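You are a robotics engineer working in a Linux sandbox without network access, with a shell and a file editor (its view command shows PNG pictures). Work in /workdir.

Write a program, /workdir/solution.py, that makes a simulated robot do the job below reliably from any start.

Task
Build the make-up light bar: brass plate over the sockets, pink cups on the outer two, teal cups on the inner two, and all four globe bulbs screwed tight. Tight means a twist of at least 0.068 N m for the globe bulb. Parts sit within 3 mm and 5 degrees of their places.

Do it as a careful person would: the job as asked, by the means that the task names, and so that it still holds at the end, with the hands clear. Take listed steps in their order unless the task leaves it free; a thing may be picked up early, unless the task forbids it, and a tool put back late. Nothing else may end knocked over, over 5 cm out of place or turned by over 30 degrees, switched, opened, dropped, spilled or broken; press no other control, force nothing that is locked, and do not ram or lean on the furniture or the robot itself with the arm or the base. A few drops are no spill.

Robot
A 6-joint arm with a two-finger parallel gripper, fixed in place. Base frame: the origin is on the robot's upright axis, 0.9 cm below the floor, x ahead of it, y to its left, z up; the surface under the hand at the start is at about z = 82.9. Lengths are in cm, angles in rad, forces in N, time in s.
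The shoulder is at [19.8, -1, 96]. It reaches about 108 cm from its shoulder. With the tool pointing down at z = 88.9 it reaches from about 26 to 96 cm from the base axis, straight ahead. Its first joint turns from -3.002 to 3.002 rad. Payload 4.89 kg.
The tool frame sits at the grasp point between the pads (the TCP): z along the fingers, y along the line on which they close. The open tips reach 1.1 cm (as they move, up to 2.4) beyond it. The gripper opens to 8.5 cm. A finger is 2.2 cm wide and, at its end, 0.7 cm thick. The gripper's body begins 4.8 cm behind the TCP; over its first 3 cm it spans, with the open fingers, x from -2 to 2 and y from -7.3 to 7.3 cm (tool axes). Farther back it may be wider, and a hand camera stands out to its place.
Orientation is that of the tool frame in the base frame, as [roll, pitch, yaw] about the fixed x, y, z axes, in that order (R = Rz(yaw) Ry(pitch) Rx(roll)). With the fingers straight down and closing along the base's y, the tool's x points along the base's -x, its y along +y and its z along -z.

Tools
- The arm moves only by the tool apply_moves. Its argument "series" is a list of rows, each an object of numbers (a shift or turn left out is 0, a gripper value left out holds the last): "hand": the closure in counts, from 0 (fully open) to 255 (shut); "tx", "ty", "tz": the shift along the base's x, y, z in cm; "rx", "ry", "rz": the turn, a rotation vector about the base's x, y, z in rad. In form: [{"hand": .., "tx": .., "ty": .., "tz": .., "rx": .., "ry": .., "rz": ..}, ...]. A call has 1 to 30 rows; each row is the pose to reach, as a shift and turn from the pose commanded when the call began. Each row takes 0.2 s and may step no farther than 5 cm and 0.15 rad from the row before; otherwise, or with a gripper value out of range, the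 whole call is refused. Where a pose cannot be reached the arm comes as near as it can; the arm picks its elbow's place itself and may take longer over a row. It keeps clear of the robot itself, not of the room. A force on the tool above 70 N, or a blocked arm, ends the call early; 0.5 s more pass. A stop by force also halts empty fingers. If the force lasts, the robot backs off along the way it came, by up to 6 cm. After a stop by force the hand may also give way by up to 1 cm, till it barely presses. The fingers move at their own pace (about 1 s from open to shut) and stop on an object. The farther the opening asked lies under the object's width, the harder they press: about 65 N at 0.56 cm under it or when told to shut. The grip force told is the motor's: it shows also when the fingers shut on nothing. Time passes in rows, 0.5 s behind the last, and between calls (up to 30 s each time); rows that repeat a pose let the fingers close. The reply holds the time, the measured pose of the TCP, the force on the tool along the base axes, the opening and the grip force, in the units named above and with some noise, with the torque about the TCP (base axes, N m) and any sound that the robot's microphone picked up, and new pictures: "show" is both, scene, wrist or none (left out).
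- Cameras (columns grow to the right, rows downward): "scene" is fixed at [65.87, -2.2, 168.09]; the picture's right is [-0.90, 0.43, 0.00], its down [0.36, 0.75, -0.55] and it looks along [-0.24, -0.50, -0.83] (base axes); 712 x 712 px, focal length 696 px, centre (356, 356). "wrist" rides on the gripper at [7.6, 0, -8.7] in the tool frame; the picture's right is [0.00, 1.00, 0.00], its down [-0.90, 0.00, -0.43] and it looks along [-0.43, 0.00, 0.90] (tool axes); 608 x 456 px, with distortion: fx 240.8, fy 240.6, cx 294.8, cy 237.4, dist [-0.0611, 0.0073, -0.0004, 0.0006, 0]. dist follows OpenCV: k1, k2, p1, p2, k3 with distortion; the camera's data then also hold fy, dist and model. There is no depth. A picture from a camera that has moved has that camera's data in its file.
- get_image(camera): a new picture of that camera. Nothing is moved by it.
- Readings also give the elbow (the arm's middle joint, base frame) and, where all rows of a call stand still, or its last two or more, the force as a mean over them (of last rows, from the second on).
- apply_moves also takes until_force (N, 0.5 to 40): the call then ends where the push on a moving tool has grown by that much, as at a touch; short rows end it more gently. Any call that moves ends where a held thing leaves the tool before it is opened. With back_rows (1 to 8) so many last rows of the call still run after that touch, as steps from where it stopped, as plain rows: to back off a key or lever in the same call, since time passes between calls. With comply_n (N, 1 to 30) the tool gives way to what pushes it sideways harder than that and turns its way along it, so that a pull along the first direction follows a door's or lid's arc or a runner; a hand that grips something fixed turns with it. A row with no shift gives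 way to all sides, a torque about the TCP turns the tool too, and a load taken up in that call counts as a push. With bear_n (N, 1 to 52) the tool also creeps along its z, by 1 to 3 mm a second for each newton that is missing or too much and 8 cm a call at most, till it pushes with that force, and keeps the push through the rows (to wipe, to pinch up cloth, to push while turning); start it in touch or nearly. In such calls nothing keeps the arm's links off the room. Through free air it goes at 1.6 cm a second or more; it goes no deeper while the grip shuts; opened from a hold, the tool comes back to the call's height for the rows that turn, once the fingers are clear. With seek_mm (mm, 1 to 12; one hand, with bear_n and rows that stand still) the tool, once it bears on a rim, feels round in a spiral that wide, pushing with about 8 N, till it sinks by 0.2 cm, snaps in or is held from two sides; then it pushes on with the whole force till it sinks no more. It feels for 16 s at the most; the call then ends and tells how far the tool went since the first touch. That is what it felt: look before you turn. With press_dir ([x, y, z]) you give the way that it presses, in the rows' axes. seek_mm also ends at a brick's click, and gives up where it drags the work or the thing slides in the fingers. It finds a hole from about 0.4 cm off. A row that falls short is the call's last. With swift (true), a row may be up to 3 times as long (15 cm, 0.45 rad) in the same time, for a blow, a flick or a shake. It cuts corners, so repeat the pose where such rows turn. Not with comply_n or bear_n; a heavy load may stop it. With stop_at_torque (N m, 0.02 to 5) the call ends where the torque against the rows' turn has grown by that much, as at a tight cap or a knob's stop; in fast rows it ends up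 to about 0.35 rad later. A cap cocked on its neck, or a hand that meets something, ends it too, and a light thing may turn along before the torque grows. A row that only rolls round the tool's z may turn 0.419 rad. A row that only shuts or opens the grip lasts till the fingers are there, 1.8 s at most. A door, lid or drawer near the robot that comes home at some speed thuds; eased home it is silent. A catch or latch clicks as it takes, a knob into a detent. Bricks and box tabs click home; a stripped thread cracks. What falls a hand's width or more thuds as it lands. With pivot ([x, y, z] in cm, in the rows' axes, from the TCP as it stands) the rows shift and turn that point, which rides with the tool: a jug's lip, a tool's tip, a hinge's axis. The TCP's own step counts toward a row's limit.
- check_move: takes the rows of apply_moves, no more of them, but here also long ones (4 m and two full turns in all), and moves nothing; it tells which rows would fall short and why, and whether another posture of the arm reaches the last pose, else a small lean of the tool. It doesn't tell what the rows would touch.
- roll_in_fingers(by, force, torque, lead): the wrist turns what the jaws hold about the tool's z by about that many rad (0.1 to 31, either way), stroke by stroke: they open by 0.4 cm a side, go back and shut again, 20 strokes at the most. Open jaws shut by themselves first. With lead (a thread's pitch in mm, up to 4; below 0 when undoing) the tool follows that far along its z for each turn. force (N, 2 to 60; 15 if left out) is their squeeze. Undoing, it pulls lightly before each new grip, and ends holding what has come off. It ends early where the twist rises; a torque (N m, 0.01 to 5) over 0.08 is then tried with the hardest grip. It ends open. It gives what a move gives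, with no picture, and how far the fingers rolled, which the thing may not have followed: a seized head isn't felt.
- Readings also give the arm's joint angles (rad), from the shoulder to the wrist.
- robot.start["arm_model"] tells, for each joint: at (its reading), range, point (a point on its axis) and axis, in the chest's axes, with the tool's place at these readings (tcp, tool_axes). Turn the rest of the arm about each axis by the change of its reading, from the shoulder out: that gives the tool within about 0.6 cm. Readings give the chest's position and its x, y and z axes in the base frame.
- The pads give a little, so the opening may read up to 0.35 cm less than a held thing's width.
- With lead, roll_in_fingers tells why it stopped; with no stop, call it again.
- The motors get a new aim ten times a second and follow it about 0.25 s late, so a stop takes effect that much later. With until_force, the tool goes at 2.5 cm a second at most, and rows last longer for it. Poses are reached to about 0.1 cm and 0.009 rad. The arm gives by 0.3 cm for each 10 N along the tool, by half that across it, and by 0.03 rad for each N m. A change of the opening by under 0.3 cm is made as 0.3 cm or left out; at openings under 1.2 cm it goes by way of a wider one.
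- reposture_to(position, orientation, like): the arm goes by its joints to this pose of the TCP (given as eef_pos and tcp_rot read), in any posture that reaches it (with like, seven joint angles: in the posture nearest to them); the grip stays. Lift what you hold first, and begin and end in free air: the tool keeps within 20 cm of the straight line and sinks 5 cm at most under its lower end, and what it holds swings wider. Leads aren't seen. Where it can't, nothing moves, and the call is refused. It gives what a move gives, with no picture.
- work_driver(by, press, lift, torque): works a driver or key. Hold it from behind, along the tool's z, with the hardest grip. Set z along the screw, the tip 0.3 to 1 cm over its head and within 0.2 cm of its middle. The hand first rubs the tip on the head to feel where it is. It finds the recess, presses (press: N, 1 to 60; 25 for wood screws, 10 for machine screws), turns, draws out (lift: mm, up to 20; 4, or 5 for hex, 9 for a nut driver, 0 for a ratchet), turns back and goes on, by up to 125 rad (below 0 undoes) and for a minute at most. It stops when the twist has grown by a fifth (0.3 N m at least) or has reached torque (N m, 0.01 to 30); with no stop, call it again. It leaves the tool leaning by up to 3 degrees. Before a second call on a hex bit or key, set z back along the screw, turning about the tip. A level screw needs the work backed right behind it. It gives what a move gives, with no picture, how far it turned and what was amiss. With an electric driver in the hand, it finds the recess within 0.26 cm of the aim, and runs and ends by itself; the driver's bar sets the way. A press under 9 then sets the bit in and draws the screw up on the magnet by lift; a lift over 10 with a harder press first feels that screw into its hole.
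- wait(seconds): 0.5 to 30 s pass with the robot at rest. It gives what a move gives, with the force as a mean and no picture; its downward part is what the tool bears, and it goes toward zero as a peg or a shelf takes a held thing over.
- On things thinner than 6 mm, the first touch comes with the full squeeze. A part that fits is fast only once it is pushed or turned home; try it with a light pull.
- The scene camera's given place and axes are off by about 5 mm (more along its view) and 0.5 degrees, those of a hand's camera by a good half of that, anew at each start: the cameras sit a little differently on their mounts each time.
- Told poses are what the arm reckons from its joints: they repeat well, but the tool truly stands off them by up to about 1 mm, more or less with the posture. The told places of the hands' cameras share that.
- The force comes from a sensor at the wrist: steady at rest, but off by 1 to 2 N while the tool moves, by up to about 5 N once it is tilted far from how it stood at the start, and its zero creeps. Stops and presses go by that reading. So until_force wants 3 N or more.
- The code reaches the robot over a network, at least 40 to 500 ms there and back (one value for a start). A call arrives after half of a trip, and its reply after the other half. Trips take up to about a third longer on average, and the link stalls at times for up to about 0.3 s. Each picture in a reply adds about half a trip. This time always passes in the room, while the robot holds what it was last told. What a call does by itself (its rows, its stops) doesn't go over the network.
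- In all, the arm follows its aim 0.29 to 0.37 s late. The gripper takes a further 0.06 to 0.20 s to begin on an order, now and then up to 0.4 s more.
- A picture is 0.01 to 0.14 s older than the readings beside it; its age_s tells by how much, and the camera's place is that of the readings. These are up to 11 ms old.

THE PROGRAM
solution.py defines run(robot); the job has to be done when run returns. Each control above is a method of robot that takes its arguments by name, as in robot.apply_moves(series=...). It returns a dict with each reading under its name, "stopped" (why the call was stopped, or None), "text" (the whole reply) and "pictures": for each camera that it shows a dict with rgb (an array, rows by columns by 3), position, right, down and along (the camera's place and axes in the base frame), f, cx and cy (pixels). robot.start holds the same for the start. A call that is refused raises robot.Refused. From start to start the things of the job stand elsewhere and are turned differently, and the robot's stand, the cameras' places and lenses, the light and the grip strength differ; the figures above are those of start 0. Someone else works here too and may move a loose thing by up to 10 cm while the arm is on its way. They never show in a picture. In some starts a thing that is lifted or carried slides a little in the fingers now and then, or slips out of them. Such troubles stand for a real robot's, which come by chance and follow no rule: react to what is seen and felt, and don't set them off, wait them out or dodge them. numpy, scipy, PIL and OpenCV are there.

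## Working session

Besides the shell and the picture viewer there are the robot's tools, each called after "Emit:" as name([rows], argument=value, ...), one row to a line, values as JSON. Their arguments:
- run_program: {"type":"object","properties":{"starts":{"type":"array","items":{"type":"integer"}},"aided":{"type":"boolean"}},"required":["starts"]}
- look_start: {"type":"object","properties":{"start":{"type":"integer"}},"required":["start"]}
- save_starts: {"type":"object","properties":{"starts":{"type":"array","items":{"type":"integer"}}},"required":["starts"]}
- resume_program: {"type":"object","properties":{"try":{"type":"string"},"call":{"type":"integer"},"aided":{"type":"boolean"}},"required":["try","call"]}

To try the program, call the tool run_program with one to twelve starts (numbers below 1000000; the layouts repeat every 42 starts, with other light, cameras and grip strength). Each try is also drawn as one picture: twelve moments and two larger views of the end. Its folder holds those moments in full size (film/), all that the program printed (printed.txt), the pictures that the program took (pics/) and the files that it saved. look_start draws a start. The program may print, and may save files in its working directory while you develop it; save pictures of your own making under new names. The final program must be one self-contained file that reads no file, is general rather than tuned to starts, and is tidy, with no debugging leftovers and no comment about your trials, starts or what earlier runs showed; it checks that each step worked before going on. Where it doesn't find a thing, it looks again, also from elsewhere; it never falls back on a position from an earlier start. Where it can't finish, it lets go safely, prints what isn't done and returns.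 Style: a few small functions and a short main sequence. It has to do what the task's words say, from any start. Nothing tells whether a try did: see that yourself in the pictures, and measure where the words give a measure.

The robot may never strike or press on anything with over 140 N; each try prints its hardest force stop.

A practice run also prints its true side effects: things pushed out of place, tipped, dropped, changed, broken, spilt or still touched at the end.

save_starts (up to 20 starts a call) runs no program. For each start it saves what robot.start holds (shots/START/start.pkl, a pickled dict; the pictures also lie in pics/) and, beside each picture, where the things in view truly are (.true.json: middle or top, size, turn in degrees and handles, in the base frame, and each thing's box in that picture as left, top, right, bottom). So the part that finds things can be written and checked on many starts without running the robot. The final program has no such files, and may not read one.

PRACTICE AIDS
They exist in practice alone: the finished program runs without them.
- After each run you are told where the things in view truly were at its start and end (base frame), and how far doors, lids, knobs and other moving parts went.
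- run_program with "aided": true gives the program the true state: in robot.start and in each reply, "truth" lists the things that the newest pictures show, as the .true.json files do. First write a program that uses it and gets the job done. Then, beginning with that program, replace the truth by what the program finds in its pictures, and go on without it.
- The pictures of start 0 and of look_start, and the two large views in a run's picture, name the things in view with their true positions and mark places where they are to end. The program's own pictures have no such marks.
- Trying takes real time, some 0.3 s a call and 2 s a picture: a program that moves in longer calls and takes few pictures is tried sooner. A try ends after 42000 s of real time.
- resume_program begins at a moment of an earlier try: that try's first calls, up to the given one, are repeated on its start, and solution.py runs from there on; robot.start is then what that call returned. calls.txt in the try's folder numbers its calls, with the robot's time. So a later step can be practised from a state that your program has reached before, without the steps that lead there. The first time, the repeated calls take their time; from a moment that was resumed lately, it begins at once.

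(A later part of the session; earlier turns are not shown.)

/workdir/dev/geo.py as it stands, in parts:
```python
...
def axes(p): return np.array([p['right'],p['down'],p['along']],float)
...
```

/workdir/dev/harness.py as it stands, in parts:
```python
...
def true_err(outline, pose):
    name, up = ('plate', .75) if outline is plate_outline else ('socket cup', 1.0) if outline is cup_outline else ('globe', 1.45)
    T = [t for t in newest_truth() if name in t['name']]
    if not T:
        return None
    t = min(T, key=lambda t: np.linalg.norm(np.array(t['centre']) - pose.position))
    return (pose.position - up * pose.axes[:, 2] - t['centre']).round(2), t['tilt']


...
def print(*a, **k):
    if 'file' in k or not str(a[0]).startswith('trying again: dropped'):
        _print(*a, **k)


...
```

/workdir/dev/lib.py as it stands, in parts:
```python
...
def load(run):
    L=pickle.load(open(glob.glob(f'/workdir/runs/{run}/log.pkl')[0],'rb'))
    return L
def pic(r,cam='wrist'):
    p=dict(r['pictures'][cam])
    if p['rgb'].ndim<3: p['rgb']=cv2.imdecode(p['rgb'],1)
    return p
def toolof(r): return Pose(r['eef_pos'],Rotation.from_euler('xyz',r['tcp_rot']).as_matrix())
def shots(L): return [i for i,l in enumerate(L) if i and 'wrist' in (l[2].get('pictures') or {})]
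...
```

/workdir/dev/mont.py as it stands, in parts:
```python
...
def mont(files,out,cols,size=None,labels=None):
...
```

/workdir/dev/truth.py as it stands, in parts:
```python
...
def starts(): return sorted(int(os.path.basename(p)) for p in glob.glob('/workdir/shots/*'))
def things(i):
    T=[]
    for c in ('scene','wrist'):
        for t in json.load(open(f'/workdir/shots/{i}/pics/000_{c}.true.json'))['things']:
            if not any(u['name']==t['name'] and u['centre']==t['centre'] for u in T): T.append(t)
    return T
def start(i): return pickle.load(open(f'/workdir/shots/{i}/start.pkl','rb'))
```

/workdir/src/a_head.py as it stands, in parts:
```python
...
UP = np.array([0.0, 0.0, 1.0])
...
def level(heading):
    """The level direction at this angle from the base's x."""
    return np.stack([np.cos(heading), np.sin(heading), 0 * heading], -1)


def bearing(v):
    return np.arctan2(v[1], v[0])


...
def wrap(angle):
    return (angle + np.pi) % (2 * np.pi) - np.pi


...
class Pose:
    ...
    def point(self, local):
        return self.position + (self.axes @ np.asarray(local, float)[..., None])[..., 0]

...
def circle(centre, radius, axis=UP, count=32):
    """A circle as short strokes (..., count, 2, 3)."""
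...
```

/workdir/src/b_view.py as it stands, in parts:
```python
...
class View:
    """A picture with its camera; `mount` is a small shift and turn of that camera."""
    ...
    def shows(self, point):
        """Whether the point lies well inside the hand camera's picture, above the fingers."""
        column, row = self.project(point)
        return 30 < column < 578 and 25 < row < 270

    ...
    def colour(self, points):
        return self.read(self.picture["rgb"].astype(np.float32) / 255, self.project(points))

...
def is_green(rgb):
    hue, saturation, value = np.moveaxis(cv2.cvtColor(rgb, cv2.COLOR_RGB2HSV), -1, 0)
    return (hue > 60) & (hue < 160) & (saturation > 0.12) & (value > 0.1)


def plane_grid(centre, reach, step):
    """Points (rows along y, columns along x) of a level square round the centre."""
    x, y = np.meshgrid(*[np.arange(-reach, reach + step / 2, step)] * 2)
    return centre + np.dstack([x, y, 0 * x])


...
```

View /workdir/runs/022_start17/film.png

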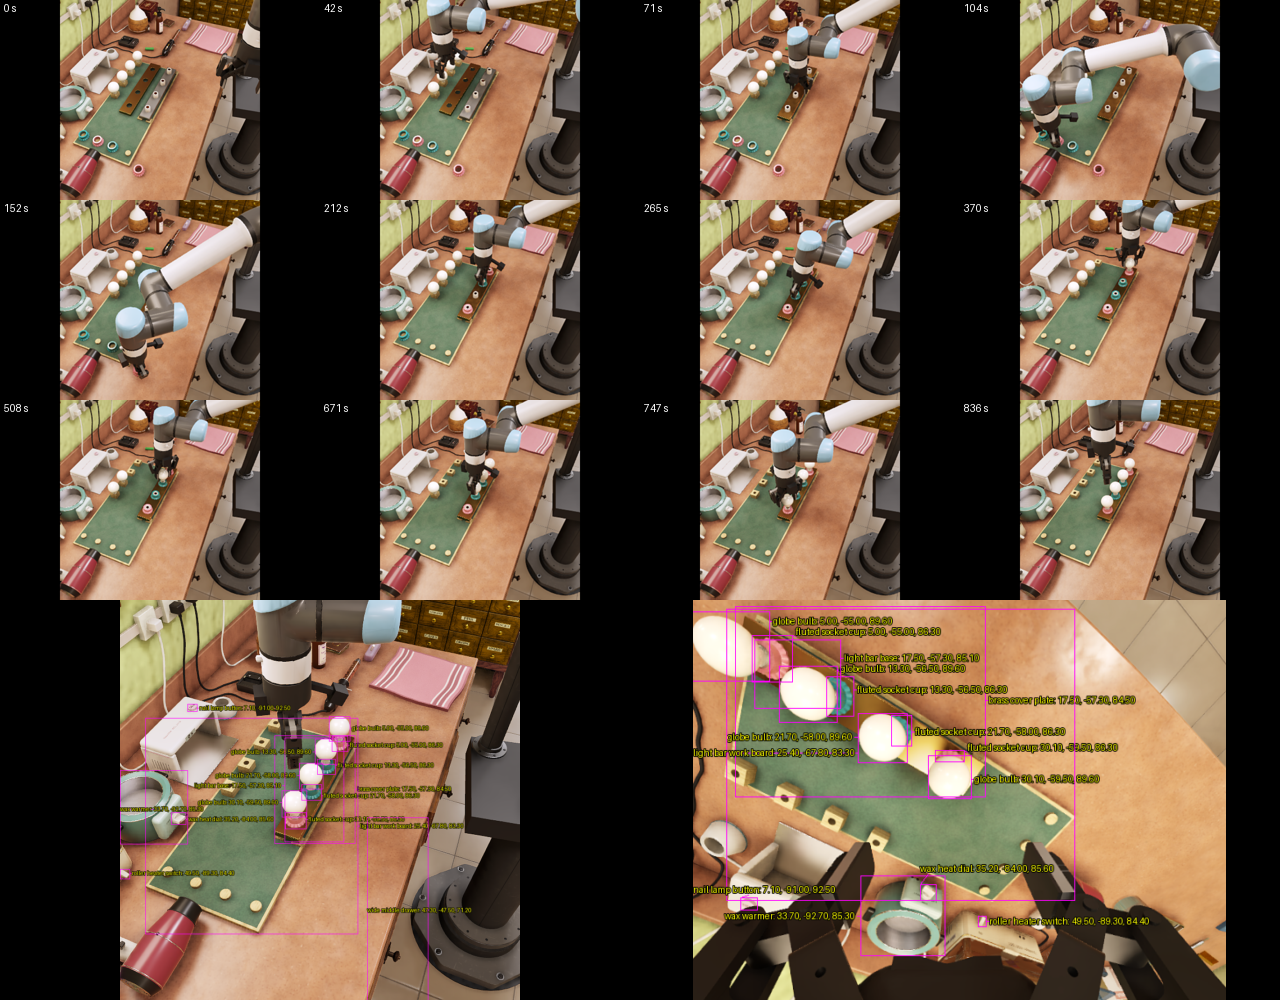

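```bash
cd /workdir && cp solution.py dev/fallback_v1.py; for s in 14 21 22 29; do echo == $s; grep -E "INJECT|TRUTH|TROUBLE|SLID|SEEK" runs/021_start$s/notes.txt | grep -v "dropped" | sed -e "s/('flute', //g; s/('globe', //g" | cut -c1-170 | awk '{k=$3 $4 $5 $6 $7 $8 $9; if (c[k]++<2) print}' | head -32; done
```

```text
== 14
61 84.8 INJECT ('brass plate', None) 0 4
78 112.9 TRUTH [('brass', [-0.1, 0.4, 0.8], 0)]
112 162.4   SLID [ 0.13  0.01 -0.06] [ 0.02 -0.01 -0.  ]
148 209.8 INJECT ('pink cup', 0) 19 21
165 239.7 TRUTH [[35.1, 18.5, -0.2], 0), [32.9, 3.3, 1.0], 0), [33.0, -9.9, 1.0], 0), [-14.4, -0.0, 1.0], 180)]
293 384.5 TROUBLE in inspect a place is out of reach
293 384.5 TROUBLE in search a place is out of reach
293 384.5 TROUBLE in install a place is out of reach
314 414.5 INJECT ('teal cup', 1) 5 15
331 442.4 TRUTH [[-12.8, 9.0, 3.5], 0), [19.8, 3.9, 1.0], 0), [33.0, -10.0, 1.0], 0), [-14.4, -0.1, 1.0], 180)]
405 524.5 TROUBLE in carry the teal cup slipped out
405 524.5 TROUBLE in seat the teal cup slipped out
409 530.4 TRUTH [[-12.8, 9.0, 3.5], 0), [-4.3, 9.0, 3.5], 0), [33.0, -10.0, 1.0], 0), [-14.3, -0.1, 1.0], 180)]
451 563.8 TROUBLE in carry the teal cup slipped out
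451 563.8 TROUBLE in seat the teal cup slipped out
455 569.8 TRUTH [[-12.8, 9.0, 3.5], 0), [-4.3, 9.0, 3.5], 0), [33.0, -10.0, 1.0], 0), [-14.3, -0.1, 1.0], 180)]
497 603.7 INJECT ('teal cup', 2) 7 13
577 708.2 INJECT ('bulb', 0) 4 6
589 725.7 TRUTH [[9.1, -9.2, 4.4], 0), [1.1, -9.2, 4.4], 0), [-6.8, -9.2, 4.4], 0), [9.4, 4.3, 2.0], 67)]
657 800.4 TROUBLE in pick something is in the way round the bulb
661 806.3 TRUTH [[9.1, -9.2, 4.4], 0), [1.1, -9.3, 4.4], 0), [-12.8, 9.0, 7.6], 0), [9.4, 4.2, 2.0], 67)]
686 824.0 TROUBLE in pick the hand did not get where it was sent
688 826.8 TROUBLE in install the hand did not get where it was sent
715 855.2 TROUBLE in pick something is in the way round the bulb
718 859.6 TROUBLE in install the hand did not get where it was sent
756 901.5 TRUTH [[9.1, -9.2, 4.4], 0), [1.1, -9.3, 4.4], 0), [-12.8, 9.0, 7.6], 0), [9.4, 4.2, 2.0], 67)]
781 917.9 TROUBLE in pick the hand did not get where it was sent
== 21
47 55.3 INJECT ('brass plate', None) 1 4
64 79.2 TRUTH [('brass', [0.1, 3.0, 0.7], 0)]
79 99.6 TROUBLE in pick something is in the way round the brass plate
95 119.1 TRUTH [('brass', [0.1, 3.0, 0.7], 0)]
123 153.5 TROUBLE in pick something is in the way round the brass plate
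245 305.2 TROUBLE in install the brass plate could not be put on
275 329.5 INJECT ('pink cup', 0) 17 19
292 355.3 TRUTH [[37.4, 13.6, 0.5], 21), [33.0, 3.3, 1.0], 0), [33.0, -9.9, 1.0], 0), [-7.3, 4.1, 2.5], 0)]
353 421.8 INJECT ('pink cup', 3) 10 13
364 438.8 TRUTH [[13.5, 4.7, 2.8], 10), [33.0, 3.3, 1.0], 0), [33.0, -10.0, 1.0], 0)]
420 499.8 INJECT ('teal cup', 1) 6 15
431 516.0 TRUTH [[12.8, 8.9, 3.2], 0), [18.5, 3.6, 1.8], 28), [33.0, -10.0, 1.0], 0), [-12.8, 8.9, 3.2], 0)]
449 538.2 TROUBLE in pick the teal cup was not gripped
453 543.0 TRUTH [[12.8, 8.9, 3.2], 0), [22.8, -4.0, 1.0], 0), [33.0, -10.0, 1.0], 0), [-12.8, 8.9, 3.2], 0)]
527 608.5 INJECT ('teal cup', 2) 12 15
538 625.6 TRUTH [[12.8, 8.9, 3.2], 0), [-4.2, 9.0, 3.2], 0), [5.7, 4.2, 2.5], 0), [-12.8, 8.9, 3.2], 0)]
610 696.3 INJECT ('bulb', 0) 7 8
622 711.5 TRUTH [[9.3, -9.2, 4.3], 0), [1.3, -9.3, 4.3], 0), [-6.8, -9.3, 4.3], 0), [3.0, 25.1, 0.7], 67)]
698 777.0 INJECT ('bulb', 1) 0 7
710 791.2 TRUTH [[9.2, -9.2, 4.3], 0), [1.1, -9.3, 4.3], 0), [-12.7, 8.9, 7.5], 0), [3.0, 25.1, 0.7], 67)]
786 862.6 INJECT ('bulb', 2) 6 8
798 878.0 TRUTH [[9.2, -9.3, 4.3], 0), [8.0, -3.1, 1.9], 67), [-12.7, 9.0, 7.5], 0), [-4.2, 9.0, 7.5], 0)]
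829 906.2 TRUTH [[9.2, -9.3, 4.3], 0), [8.0, -3.1, 1.9], 67), [-12.7, 9.0, 7.5], 0), [-4.2, 9.0, 7.5], 0)]
860 935.1 TRUTH [[9.2, -9.3, 4.3], 0), [8.0, -3.2, 1.9], 67), [-12.7, 9.0, 7.5], 0), [-4.2, 9.0, 7.5], 0)]
891 965.5 TRUTH [[9.2, -9.3, 4.3], 0), [8.0, -3.2, 1.9], 67), [-12.7, 9.0, 7.5], 0), [-4.2, 9.0, 7.5], 0)]
952 1023.6 TROUBLE in install the bulb could not be put on
954 1025.6 TRUTH [[9.2, -9.3, 4.3], 0), [8.1, -3.4, 1.9], 67), [-12.7, 9.0, 7.5], 0), [-4.2, 9.0, 7.5], 0)]
985 1055.7 TRUTH [[9.2, -9.3, 4.3], 0), [8.1, -3.4, 1.9], 67), [-12.7, 9.0, 7.5], 0), [-4.2, 9.0, 7.5], 0)]
1016 1086.5 TRUTH [[9.2, -9.3, 4.3], 0), [8.1, -3.3, 1.9], 67), [-12.7, 9.0, 7.5], 0), [-4.2, 9.0, 7.5], 0)]
1047 1116.1 TRUTH [[9.2, -9.3, 4.3], 0), [8.2, -3.4, 1.9], 67), [-12.7, 9.0, 7.5], 0), [-4.2, 9.0, 7.5], 0)]
1078 1143.8 TRUTH [[9.2, -9.3, 4.3], 0), [8.6, -4.1, 1.9], 67), [-12.7, 9.0, 7.5], 0), [-4.2, 9.0, 7.5], 0)]
1108 1172.1 TROUBLE in install the hand did not get where it was sent
== 22
60 88.3 INJECT ('brass plate', None) 2 4
77 118.2 TRUTH [('brass', [-0.0, 4.6, 1.9], 25)]
134 203.7 INJECT ('pink cup', 0) 16 19
151 234.0 TRUTH [[35.2, 13.7, 0.6], 23), [33.0, 3.2, 1.1], 0), [33.0, -10.0, 1.1], 0), [-9.4, 4.2, 2.2], 41)]
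231 342.6 INJECT ('pink cup', 3) 2 13
242 362.0 TRUTH [[34.9, 14.7, -0.1], 0), [33.0, 3.2, 1.1], 0), [33.0, -10.0, 1.1], 0), [-12.7, 8.9, 3.6], 0)]
263 393.5   SLID [0.11 0.01 0.4 ] [-0.   -0.01 -0.01]
294 438.5 INJECT ('teal cup', 1) 15 17
311 469.1 TRUTH [[12.8, 8.8, 3.6], 0), [-5.0, -0.9, 1.1], 180), [33.0, -10.1, 1.1], 0), [-12.7, 8.9, 3.6], 0)]
444 625.6 TROUBLE in search no teal cup is to be seen
444 625.6 TROUBLE in install no teal cup is to be seen
475 657.3 INJECT ('bulb', 0) 0 6
487 674.8 TRUTH [[9.2, -9.3, 4.4], 0), [1.2, -9.3, 4.4], 0), [-6.8, -9.3, 4.4], 0), [-13.4, 3.8, 2.0], 67)]
514 701.8 TROUBLE in pick something is in the way round the bulb
525 716.7 TRUTH [[9.2, -9.3, 4.4], 0), [1.2, -9.3, 4.4], 0), [-6.8, -9.3, 4.4], 0), [-13.4, 3.8, 2.0], 67)]
547 741.1 TROUBLE in pick something is in the way round the bulb
660 877.5 TROUBLE in install the bulb could not be put on
801 1047.5 TRUTH [[9.2, -9.3, 4.4], 0), [1.2, -9.4, 4.4], 0), [-6.8, -9.4, 4.4], 0), [-13.4, 3.8, 2.0], 67)]
830 1083.1 TROUBLE in install the bulb could not be put on
857 1117.9 TRUTH [[9.2, -9.3, 4.4], 0), [1.2, -9.4, 4.4], 0), [-6.7, -9.4, 4.4], 0), [-13.4, 3.8, 2.0], 67)]
1021 1320.2 INJECT ('bulb', 3) 0 8
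== 29
60 86.3 INJECT ('brass plate', None) 2 4
77 115.0 TRUTH [('brass', [-0.0, 4.3, 1.9], 25)]
147 213.9 INJECT ('pink cup', 0) 18 21
164 243.9 TRUTH [[40.1, 9.1, -0.1], 0), [33.0, 3.3, 1.1], 0), [33.0, -9.9, 1.1], 0), [-11.9, -0.5, 1.1], 180)]
267 354.7 TROUBLE in inspect a place is out of reach
267 354.7 TROUBLE in search a place is out of reach
267 354.7 TROUBLE in install a place is out of reach
288 385.3 INJECT ('teal cup', 1) 7 15
305 413.7 TRUTH [[-12.8, 9.1, 3.6], 0), [14.2, 3.9, 1.4], 8), [33.0, -9.9, 1.1], 0), [-11.9, -0.5, 1.1], 180)]
380 496.9 INJECT ('teal cup', 2) 13 15
397 526.5 TRUTH [[-12.8, 9.1, 3.6], 0), [-4.3, 9.0, 3.6], 0), [4.2, 0.9, 1.1], 180), [-11.9, -0.5, 1.1], 180)]
498 647.8 TROUBLE in search no teal cup is to be seen
498 647.8 TROUBLE in install no teal cup is to be seen
527 678.4 INJECT ('bulb', 0) 6 8
539 695.9 TRUTH [[9.2, -9.2, 4.4], 0), [1.2, -9.3, 4.4], 0), [-6.8, -9.2, 4.4], 0), [-22.5, -3.2, 0.9], 72)]
573 735.5   SLID [-0.3  -0.06  1.  ] [-0.   -0.05  0.  ]
576 756.7 SEEK 0, 0.0, 0.0], [0.0, 1.0, 0.0], [0.0, 0.0, 1.0]]
588 771.4 TRUTH [[9.2, -9.1, 4.4], 0), [1.2, -9.3, 4.4], 0), [-6.8, -9.2, 4.4], 0), [-18.2, 29.9, 0.8], 67)]
660 847.7 INJECT ('bulb', 1) 8 9
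672 865.9 TRUTH [[9.2, -9.2, 4.4], 0), [-1.3, -5.0, 2.0], 67), [-12.8, 8.9, 7.6], 0), [-18.2, 29.8, 0.8], 67)]
745 949.3 INJECT ('bulb', 2) 8 9
757 967.5 TRUTH [[3.1, 33.1, 0.7], 60), [-4.3, 9.0, 7.6], 0), [-12.8, 9.0, 7.6], 0), [-18.2, 29.8, 0.8], 67)]
1029 1165.5 INJECT ('bulb', 3) 14 16
1041 1186.1 TRUTH [[4.2, 9.0, 7.6], 0), [-4.3, 9.0, 7.6], 0), [-12.7, 9.0, 7.6], 0), [13.2, -9.7, 2.7], 94)]
1073 1224.9   SLID [ 0.05 -0.    0.17] [-0.02  0.06  0.02]
```

```bash
cd /workdir && head -5 runs/021_start13/calls.txt; sed -n 56,70p runs/021_start13/notes.txt | cut -c1-200; grep -n "43[0-9]\.\|44[0-9]\." runs/021_start13/calls.txt | head; echo; sed -n '/ 800.4 /,+22p' runs/021_start14/notes.txt | cut -c1-200; ls -la runs/021_*/log.pkl; sed -n '/teal cup 2/,+22p' runs/021_start14/notes.txt | cut -c1-200
```

```text
1 1.8 s apply_moves
2 2.1 s check_move
3 4.1 s apply_moves
4 4.4 s check_move
5 6.3 s apply_moves
279 360.3 TROUBLE in pick the pink cup was not gripped
283 365.7 TRUTH [('flute', [-12.8, 9.1, 3.5], 0), ('flute', [33.1, 3.5, 1.0], 0), ('flute', [33.1, -9.7, 1.0], 0), ('flute', [-12.9, 0.9, 1.0], 180)]
296 369.6   survey pink cup [[-63.3, 25.9, 1.3], [-64.8, 17.8, 1.2]]
302 377.2   inspect q 0.81 [-64.53  26.07   0.6 ] tilt 65.6 err (array([-15.28, -51.33,  -3.29]), 0)
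308 390.0 TROUBLE in pick the pink cup was not gripped
312 395.3 TRUTH [('flute', [-12.8, 9.1, 3.5], 0), ('flute', [33.1, 3.5, 1.0], 0), ('flute', [33.1, -9.7, 1.0], 0), ('flute', [-12.9, 0.9, 1.0], 180)]
325 399.1   survey pink cup [[-63.4, 2.5, 3.1], [-60.0, 6.0, 4.8]]
331 406.7   inspect q 0.74 [-59.5    5.76   5.79] tilt 71.1 err (array([  3.79, -46.61,   1.99]), 0)
337 415.3   inspect q 0.68 [-59.73   4.95   4.38] tilt 72.4 err (array([ -3.6 , -46.92,   3.1 ]), 180)
344 421.6   inspect q 0.89 [-62.65   1.38   2.35] tilt 70.1 err (array([  0.07, -49.73,   1.03]), 180)
351 435.8 TROUBLE in pick the pink cup was not gripped
354 440.6 TROUBLE in install the hand did not get where it was sent
355 441.8 == install teal cup 1
360 449.4   survey teal cup [[33.0, 3.5, 2.4], [33.1, -9.7, 2.1]]
366 455.2   inspect q 1.31 [33.05  3.52  2.05] tilt 1.1 err (array([ 0.02, -0.02,  0.07]), 0)
266:266 431.0 s apply_moves
267:267 434.0 s apply_moves
268:268 435.8 s apply_moves
269:269 438.2 s apply_moves
270:270 439.4 s apply_moves
271:271 440.6 s apply_moves
272:272 441.8 s apply_moves
273:273 443.1 s apply_moves
274:274 443.4 s check_move
275:275 449.4 s apply_moves

657 800.4 TROUBLE in pick something is in the way round the bulb
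661 806.3 TRUTH [('globe', [9.1, -9.2, 4.4], 0), ('globe', [1.1, -9.3, 4.4], 0), ('globe', [-12.8, 9.0, 7.6], 0), ('globe', [9.4, 4.2, 2.0], 67)]
676 811.1   survey bulb [[9.2, -9.6, 5.3], [1.1, -9.5, 5.3], [-11.5, -19.5, 7.1], [10.7, 3.6, 2.1]]
682 818.6   inspect q 1.23 [10.67  3.59  2.4 ] tilt 0.0 err (array([ 1.24, -0.71, -1.01]), 67)
683 818.6   with_stem q 0.69 [10.67  3.59  2.4 ] tilt 64.7 err (array([ 0.07, -0.12, -0.18]), 67)
686 824.0 TROUBLE in pick the hand did not get where it was sent
688 826.8 TROUBLE in install the hand did not get where it was sent
689 828.0 == install bulb 2
703 832.9   survey bulb [[1.2, -9.4, 5.5], [9.4, -9.4, 5.4], [10.8, 3.6, 2.2], [-13.0, -18.9, 8.2]]
709 840.8   inspect q 1.21 [10.64  3.64  2.48] tilt 0.0 err (array([ 1.21, -0.65, -0.94]), 67)
710 840.8   with_stem q 0.73 [10.64  3.64  2.48] tilt 63.8 err (array([ 0.04, -0.08, -0.13]), 67)
715 855.2 TROUBLE in pick something is in the way round the bulb
718 859.6 TROUBLE in install the hand did not get where it was sent
719 861.0 == install bulb 3
733 865.9   survey bulb [[9.4, -9.5, 5.5], [1.3, -9.5, 5.5], [10.8, 3.6, 2.1], [-12.9, -18.7, 8.4]]
739 873.7   inspect q 1.21 [10.64  3.61  2.44] tilt 0.0 err (array([ 1.21, -0.68, -0.97]), 67)
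740 873.7   with_stem q 0.79 [10.64  3.61  2.44] tilt 64.8 err (array([ 0.04, -0.09, -0.14]), 67)
745 888.5 TROUBLE in pick something is in the way round the bulb
754 899.5   inspect q 0.40 [12.19 10.09  7.82] tilt 0.0 err (array([3.07, 5.72, 4.41]), 67)
756 901.5 TRUTH [('globe', [9.1, -9.2, 4.4], 0), ('globe', [1.1, -9.3, 4.4], 0), ('globe', [-12.8, 9.0, 7.6], 0), ('globe', [9.4, 4.2, 2.0], 67)]
771 905.3   survey bulb [[9.2, -9.7, 5.1], [1.0, -9.6, 5.3], [-11.5, -19.6, 7.0], [10.7, 3.5, 2.2]]
777 912.7   inspect q 1.23 [10.67  3.56  2.35] tilt 0.0 err (array([ 1.25, -0.74, -1.06]), 67)
778 912.7   with_stem q 0.78 [10.67  3.56  2.35] tilt 65.9 err (array([ 0.07, -0.13, -0.2 ]), 67)
364 489.1 == install teal cup 2
369 494.7   survey teal cup [[32.8, -9.8, 2.4]]
377 501.8   inspect q 1.22 [32.96 -9.95  2.07] tilt 0.6 err (array([-0.01,  0.01,  0.11]), 0)
403 521.1   picked 3.33 17.2 [0.05 0.   1.59] lean 0.20 head 132
404 523.1 STOP stopped in row 3: the held thing left the tool; the commanded pose is now the measured one [32.76 -9.77  5.64]
405 524.5 TROUBLE in carry the teal cup slipped out
405 524.5 TROUBLE in seat the teal cup slipped out
409 530.4 TRUTH [('flute', [-12.8, 9.0, 3.5], 0), ('flute', [-4.3, 9.0, 3.5], 0), ('flute', [33.0, -10.0, 1.0], 0), ('flute', [-14.3, -0.1, 1.0], 180)]
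414 534.8   survey teal cup [[33.3, -10.5, 0.8]]
423 542.2   inspect q 1.21 [32.98 -9.96  2.  ] tilt 0.4 err (array([0.01, 0.02, 0.04]), 0)
449 560.9   picked 3.27 17.5 [0.05 0.   1.58] lean 0.20 head 134
450 562.4 STOP stopped in row 3: the held thing left the tool; the commanded pose is now the measured one [32.78 -9.75  5.57]
451 563.8 TROUBLE in carry the teal cup slipped out
451 563.8 TROUBLE in seat the teal cup slipped out
455 569.8 TRUTH [('flute', [-12.8, 9.0, 3.5], 0), ('flute', [-4.3, 9.0, 3.5], 0), ('flute', [33.0, -10.0, 1.0], 0), ('flute', [-14.3, -0.1, 1.0], 180)]
460 574.0   survey teal cup [[33.0, -9.9, 2.2]]
469 581.4   inspect q 1.21 [33.01 -9.92  2.04] tilt 0.8 err (array([0.03, 0.05, 0.07]), 0)
495 600.6   picked 3.27 17.4 [ 0.06 -0.    1.55] lean 0.21 head 133
497 603.7 INJECT ('teal cup', 2) 7 13
498 609.5 TROUBLE in carry dropped
498 609.5 TROUBLE in seat dropped
507 620.7   inspect q 0.56 [4.27 9.07 3.29] tilt 48.1 err (array([ 7.94, -0.8 , -0.84]), 0)
513 630.0   inspect q 0.52 [4.56 9.04 3.19] tilt 28.3 err (array([ 8.63, -0.82, -1.16]), 0)ls: cannot access 'runs/021_*/log.pkl': No such file or directory
```

```bash
cd /workdir && cat dev/e9.py dev/truth.py dev/t15.py dev/mont.py; python - <<'E'
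import pickle
S=pickle.load(open('shots/0/start.pkl','rb'))
print({k:v for k,v in S['arm_model'].items()}); print([k for k in S])
E
```

```text
def run(robot):
    robot.start.setdefault('arm_model', {'point': [[6., 0, 0]]})
    arm = Arm(Spy(robot)); arm.mount = np.array([0.1359, 0.0905, 0.1311, 0.0026, 0.0028, -0.0014])
    home = arm.aim; h = home.heading()
    for lean in (0.45, 0.65):
        arm.look(Pose(home.position, home.axes))
        break
    arm.move(arm.aim + 5 * level(h - np.pi / 2) - 1.5 * level(h) if False else arm.aim + (5 * level(h - np.pi / 2) - 1.5 * level(h)))
    arm.look(Pose(arm.aim.position, downward(h, -0.1)))
    arm.move(arm.aim+6*level(h-np.pi/2),6.0,step=1)
    arm.look(home + 8 * UP)
    arm.robot.wait(seconds=3)
    arm.look()
    T = [t for t in newest_truth() if 'globe' in t['name']]
    t = min(T, key=lambda t: t['centre'][2]); note(t)
    c = np.array(t['centre'])
    for off, hd in (((3, 0, 24), h), ((4, -4, 14), h), ((0, 0, 11), h), ((4, 0, 11), h + 1.5), ((4, 0, 11), h - 1.5), ((0, 0, 11), h + 2.5)):
        arm.view_of(c, off, hd)
        note([t for t in newest_truth() if 'globe' in t['name'] and np.linalg.norm(c - t['centre']) < 4])
    pickle.dump(LOG, open('log.pkl', 'wb'))
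import json,pickle,glob,os,numpy as np
def starts(): return sorted(int(os.path.basename(p)) for p in glob.glob('/workdir/shots/*'))
def things(i):
    T=[]
    for c in ('scene','wrist'):
        for t in json.load(open(f'/workdir/shots/{i}/pics/000_{c}.true.json'))['things']:
            if not any(u['name']==t['name'] and u['centre']==t['centre'] for u in T): T.append(t)
    return T
def start(i): return pickle.load(open(f'/workdir/shots/{i}/start.pkl','rb'))
from lib import *
L=load(sys.argv[1]); S=[i for i in shots(L) if int(sys.argv[2])<=i<=int(sys.argv[3])]
mont([pic(L[i][2])['rgb'] for i in S],'m1.png',3,size=(500,375),labels=S)
import sys
from PIL import Image, ImageDraw
def mont(files,out,cols,size=None,labels=None):
    ims=[Image.open(f).convert('RGB') if isinstance(f,str) else Image.fromarray(f) for f in files]
    if size: ims=[i.resize(size,Image.LANCZOS) for i in ims]
    w=max(i.size[0] for i in ims);h=max(i.size[1] for i in ims)
    rows=(len(ims)+cols-1)//cols
    M=Image.new('RGB',(w*cols,h*rows))
    for k,i in enumerate(ims):
        M.paste(i,((k%cols)*w,(k//cols)*h))
        if labels: ImageDraw.Draw(M).text(((k%cols)*w+3,(k//cols)*h+3),str(labels[k]),fill=(255,255,0))
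    M.save(out)
{'at': [-1.64043, -0.02967, 0.0, 1.62298, 1.59523, 1.5694, -1.64148], 'range': [[-2.96706, 2.96706], [-1.65806, 1.95477], [0.0, 0.0], [0.03491, 2.86234], [-1.15192, 4.76475], [-2.96706, 2.96706], [-3.05433, 3.05433]], 'point': [[6.0, 0.0, 0.0], [19.77, -0.96, 0.0], [19.77, -0.96, 0.0], [6.79, 1.21, 42.48], [4.06, -37.88, 41.6], [16.73, -38.77, 41.6], [16.05, -48.76, 31.63]], 'axis': [[0.0, 0.0, 1.0], [0.9976, -0.0695, 0.0], [0.0, 0.0, 0.0], [0.9976, -0.0695, 0.0], [-0.9976, 0.0695, 0.0], [0.0695, 0.9976, -0.002], [0.0012, -0.0021, -1.0]], 'slides': [False, False, False, False, False, False, False], 'tcp': [16.07, -48.79, 17.42], 'tool_axes': [[-1.0, -0.0012, -0.0012], [-0.0012, 1.0, -0.0021], [0.0012, -0.0021, -1.0]]}
['stopped', 'text', 'clock', 'eef_pos', 'tcp_rot', 'contact_force', 'torque', 'width', 'gripper_force', 'joint angles', 'elbow', 'chest position', 'chest axes', 'pictures', 'arm_model']
```

```bash
cd /workdir/dev && python - <<'E'
from lib import *
import truth as TR
sz={}
for i in TR.starts():
    for t in TR.things(i):
        if any(n in t['name'] for n in ('plate','socket cup','globe','bar base','work board')) and not t.get('tilt'):
            sz.setdefault(t['name'],set()).add(tuple(t['size']))
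for k,v in sz.items(): print(k,len(v),np.min(list(v),0),np.max(list(v),0))
L=load('018_start9'); S=shots(L)[:8]
mont([pic(L[i][2])['rgb'] for i in (S[2],S[3],S[4],S[7])],'m1.png',2)
# wrist angle formula
foot=np.add(L[0][2]['chest position'],L[0][2]['arm_model']['point'][0]); e=[]
for n,k,r in L:
    if 'joint angles' in r:
        p=toolof(r); w=p.point([0,0,-24.2])-foot
        az=bearing(w)-np.arcsin(13.4/np.hypot(*w[:2]))
        link=np.cross(level(az+np.pi/2),p.axes[:,2])@p.axes
        e.append((wrap(az-r['joint angles'][0]),bearing(link),r['joint angles'][6]))
e=np.array(e); print(abs(e[:,0]).max(), abs(wrap(e[:,1]-e[:,2])).max(), abs(wrap(e[:,1]+e[:,2])).max())
print([ (TR.start(i)['chest position'],TR.start(i)['arm_model']['point'][0]) for i in (1,2,3)])
E
```

```text
brass cover plate 1 [34.   5.6  1.5] [34.   5.6  1.5]
fluted socket cup 1 [4.3 4.3 2. ] [4.3 4.3 2. ]
globe bulb 1 [5.  5.  7.9] [5.  5.  7.9]
light bar base 1 [33.2  4.8  4.6] [33.2  4.8  4.6]
light bar work board 1 [55.  25.   3.4] [55.  25.   3.4]
0.0019150197147839165 2.945191535551686 0.002108111277827618
[([0.0, -0.01, 95.99], [6.0, 0.0, 0.0]), ([-0.0, 0.0, 95.99], [6.0, 0.0, 0.0]), ([0.01, -0.01, 96.0], [6.0, 0.0, 0.0])]
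```

View /workdir/dev/m1.png

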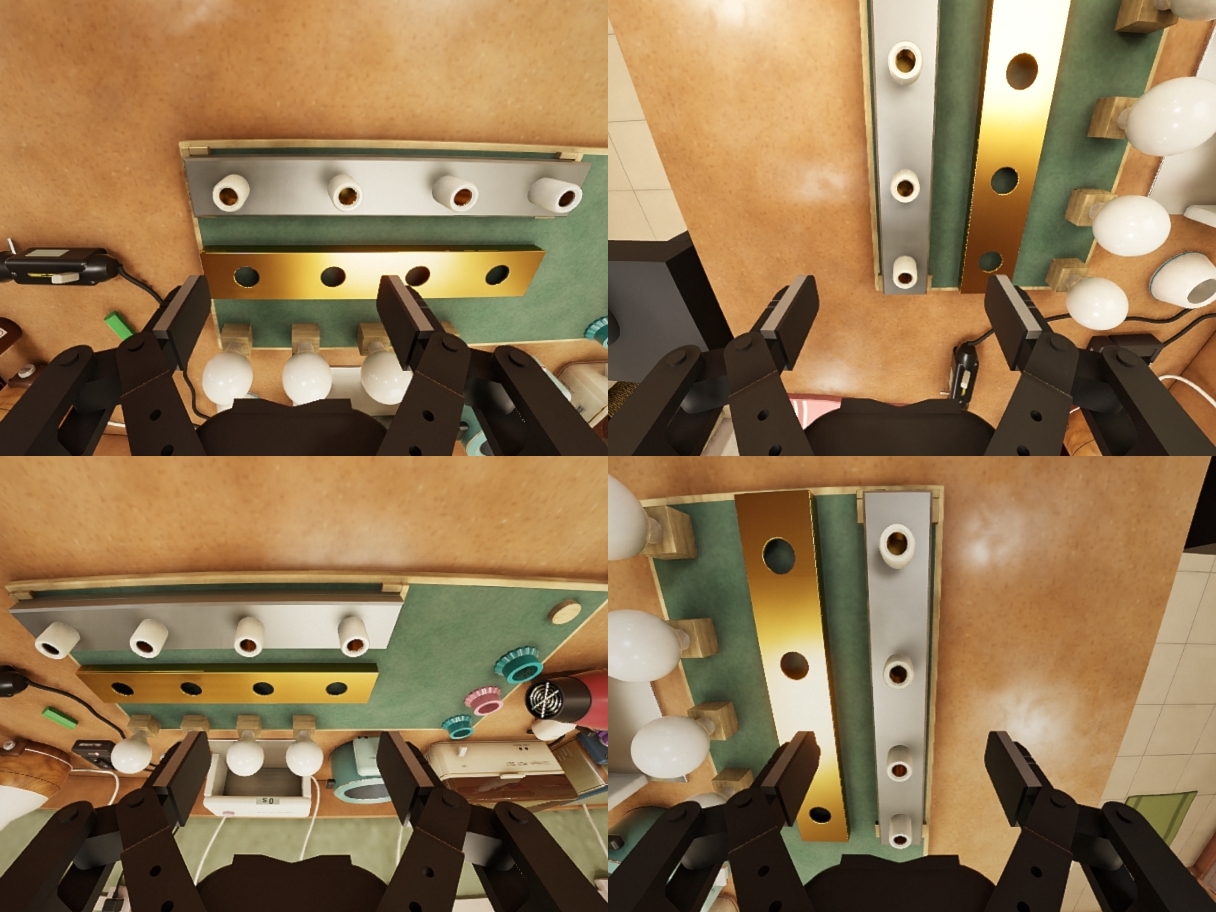

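```bash
cd /workdir && sed -n 92,127p runs/021_start13/notes.txt | grep -E "inspect|TROUBLE" | cut -c1-90; sed -n 33,38p runs/021_start12/notes.txt | cut -c1-130; cd dev; ls ../runs/*/log.pkl; python - <<'E'
from lib import *
for run in ('018_start9','018_start10','018_start11','018_start7','018_start1','018_start4','015_start2','015_start3','015_start5','015_start6','015_start8'):
  try: L=load(run)
  except Exception: continue
  S=shots(L); v=View(pic(L[S[0]][2])); 
  T=[t for i in S for t in L[i][2].get('truth',[])]
  b=[t for t in T if 'work board' in t['name']][0]
  c=v.colour(plane_grid(np.array(b['centre']),12,.5)); green=np.median(c[is_green(c)],0)
  out={}
  for i in S[:22]:
    v=View(pic(L[i][2]))
    for t in L[i][2].get('truth',[]):
        c=np.array(t['centre'])
        if not v.shows(c): continue
        if 'socket cup' in t['name'] and not t['tilt']: rgb=np.median(v.colour(circle(c+UP,1.45)[:,0][None])[0],0)
        elif 'cell' in t['name']: rgb=v.colour(c[None,None])[0,0]
        else: continue
        r,g,bl=np.log((rgb+.02)/(green+.02)); k='cell' if 'cell' in t['name'] else 'teal' if r<g else 'pink'
        if k=='cell' and r-g>-.15: continue
        out.setdefault(k,[]).append((r-g,bl-g))
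  print(run,{k:(np.percentile(x,[5,95],axis=0).T.round(2).tolist()) for k,x in out.items()})
E
```

```text
464 586.7   inspect q 0.59 [4.14 2.66 5.11] tilt 29.9 err (array([-1.02,  0.15,  3.27]), 1
470 595.5   inspect q 0.48 [4.1  2.7  5.11] tilt 28.7 err (array([-1.09,  0.14,  3.26]), 1
485 610.4   inspect q 0.57 [4.04 2.26 4.87] tilt 21.6 err (array([-0.82,  0.14,  2.97]), 1
491 619.2   inspect q 0.50 [4.02 2.2  4.7 ] tilt 14.9 err (array([-0.83, -0.34,  2.76]), 1
502 629.0   inspect q 0.59 [4.28 2.32 4.99] tilt 23.6 err (array([-0.84,  0.37,  3.1 ]), 1
508 637.7   inspect q 0.51 [4.26 2.43 4.89] tilt 31.4 err (array([-0.8 ,  0.35,  3.06]), 1
520 648.6   inspect q 1.18 [-30.2   -9.74  -0.09] tilt 73.4 err (array([ 10.74, -16.  ,  -
526 662.4 TROUBLE in pick the teal cup was not gripped
551 689.4   inspect q 0.58 [4.08 2.25 4.76] tilt 22.9 err (array([-0.8 ,  0.19,  2.86]), 1
557 698.2   inspect q 0.50 [4.01 2.25 4.74] tilt 24.5 err (array([-0.83,  0.18,  2.86]), 1
568 708.1   inspect q 0.60 [4.35 2.4  4.99] tilt 27.0 err (array([-0.81,  0.35,  3.12]), 1
574 716.8   inspect q 0.51 [4.23 2.36 4.9 ] tilt 25.2 err (array([-0.85,  0.33,  3.02]), 1
586 727.8   inspect q 0.61 [4.01 1.76 3.65] tilt 22.3 err (array([-0.2 , -0.05,  1.75]), 1
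592 736.6   inspect q 0.57 [4.01 1.77 3.64] tilt 22.8 err (array([-0.2 , -0.05,  1.74]), 1
598 743.6   inspect q 0.68 [-30.13  -9.63   5.8 ] tilt 61.7 err (array([ 10.47, -16.09,   
604 752.3   inspect q 0.55 [-29.96  -8.79   6.38] tilt 63.4 err (array([  9.61, -15.95,   
623 771.5   inspect q 0.58 [4.14 1.78 3.43] tilt 25.5 err (array([-0.16, -0.02,  1.55]), 1
629 780.2   inspect q 0.54 [4.12 1.77 3.4 ] tilt 25.6 err (array([-0.15, -0.04,  1.52]), 1
639 791.6   inspect q 1.00 [-31.8  -12.03  -0.58] tilt 67.3 err (array([ 13.8 , -34.76,  -
644 803.3 TROUBLE in pick something is in the way round the teal cup
163 201.5 TRUTH [('flute', [36.9, 15.2, -0.1], 0), ('flute', [33.0, 3.3, 1.1], 0), ('flute', [32.9, -10.0, 1.1], 0), ('flute', [-9
171 204.4   survey pink cup [[-10.5, 1.4, 6.5], [-39.5, 17.9, 2.1]]
177 210.1   inspect q 0.56 [-10.15   0.85   5.04] tilt 28.9 err (array([-1.17,  0.04,  3.09]), 180)
183 218.0   inspect q 0.46 [-10.19   0.89   5.03] tilt 31.4 err (array([-1.19,  0.02,  3.09]), 180)
189 224.2   inspect q 0.80 [-40.91  19.03   1.83] tilt 77.9 err (array([-20.36, -29.53,   0.54]), 180)
195 238.6 TROUBLE in pick the pink cup was not gripped
../runs/005_start0/log.pkl
../runs/007_start0/log.pkl
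../runs/010_start0/log.pkl
../runs/011_start0/log.pkl
../runs/012_start0/log.pkl
../runs/013_start1/log.pkl
../runs/014_start1/log.pkl
../runs/015_start2/log.pkl
../runs/015_start3/log.pkl
../runs/015_start4/log.pkl
../runs/015_start5/log.pkl
../runs/015_start6/log.pkl
../runs/015_start8/log.pkl
../runs/017_start1/log.pkl
../runs/017_start4/log.pkl
../runs/017_start7/log.pkl
../runs/018_start1/log.pkl
../runs/018_start10/log.pkl
../runs/018_start11/log.pkl
../runs/018_start4/log.pkl
../runs/018_start7/log.pkl
../runs/018_start9/log.pkl
../runs/019_start9/log.pkl
../runs/020_start9/log.pkl
018_start9 {'pink': [[0.24, 0.44], [0.02, 0.27]], 'teal': [[-0.68, -0.07], [0.02, 0.22]]}
018_start10 {'pink': [[0.23, 0.41], [0.14, 0.29]], 'teal': [[-0.72, -0.17], [0.05, 0.27]], 'cell': [[-0.44, -0.44], [-0.51, -0.51]]}
018_start11 {'teal': [[-0.91, -0.43], [0.16, 0.21]], 'pink': [[0.23, 0.51], [0.22, 0.27]]}
018_start7 {'teal': [[-0.86, -0.08], [0.03, 0.19]], 'pink': [[0.32, 0.64], [0.14, 0.41]]}
018_start1 {'pink': [[0.06, 0.47], [-0.01, 0.39]], 'teal': [[-0.65, -0.08], [0.0, 0.16]]}
018_start4 {'pink': [[0.14, 0.39], [0.28, 0.35]], 'teal': [[-0.59, -0.2], [0.16, 0.19]], 'cell': [[-0.39, -0.39], [-0.47, -0.47]]}
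015_start2 {'teal': [[-0.28, -0.06], [0.02, 0.19]], 'pink': [[0.27, 0.43], [0.07, 0.33]], 'cell': [[-0.38, -0.38], [-0.39, -0.39]]}
015_start3 {'teal': [[-0.48, -0.08], [0.09, 0.21]], 'pink': [[0.3, 0.43], [0.1, 0.3]], 'cell': [[-0.35, -0.35], [-0.31, -0.31]]}
015_start5 {'teal': [[-0.37, -0.04], [0.03, 0.2]], 'pink': [[0.08, 0.49], [-0.11, 0.15]]}
015_start6 {'pink': [[0.35, 0.67], [0.16, 0.34]], 'teal': [[-0.59, -0.2], [0.1, 0.24]]}
015_start8 {'teal': [[-0.51, -0.07], [0.16, 0.26]], 'pink': [[0.05, 0.42], [0.06, 0.24]], 'cell': [[-0.3, -0.3], [-0.28, -0.28]]}
```

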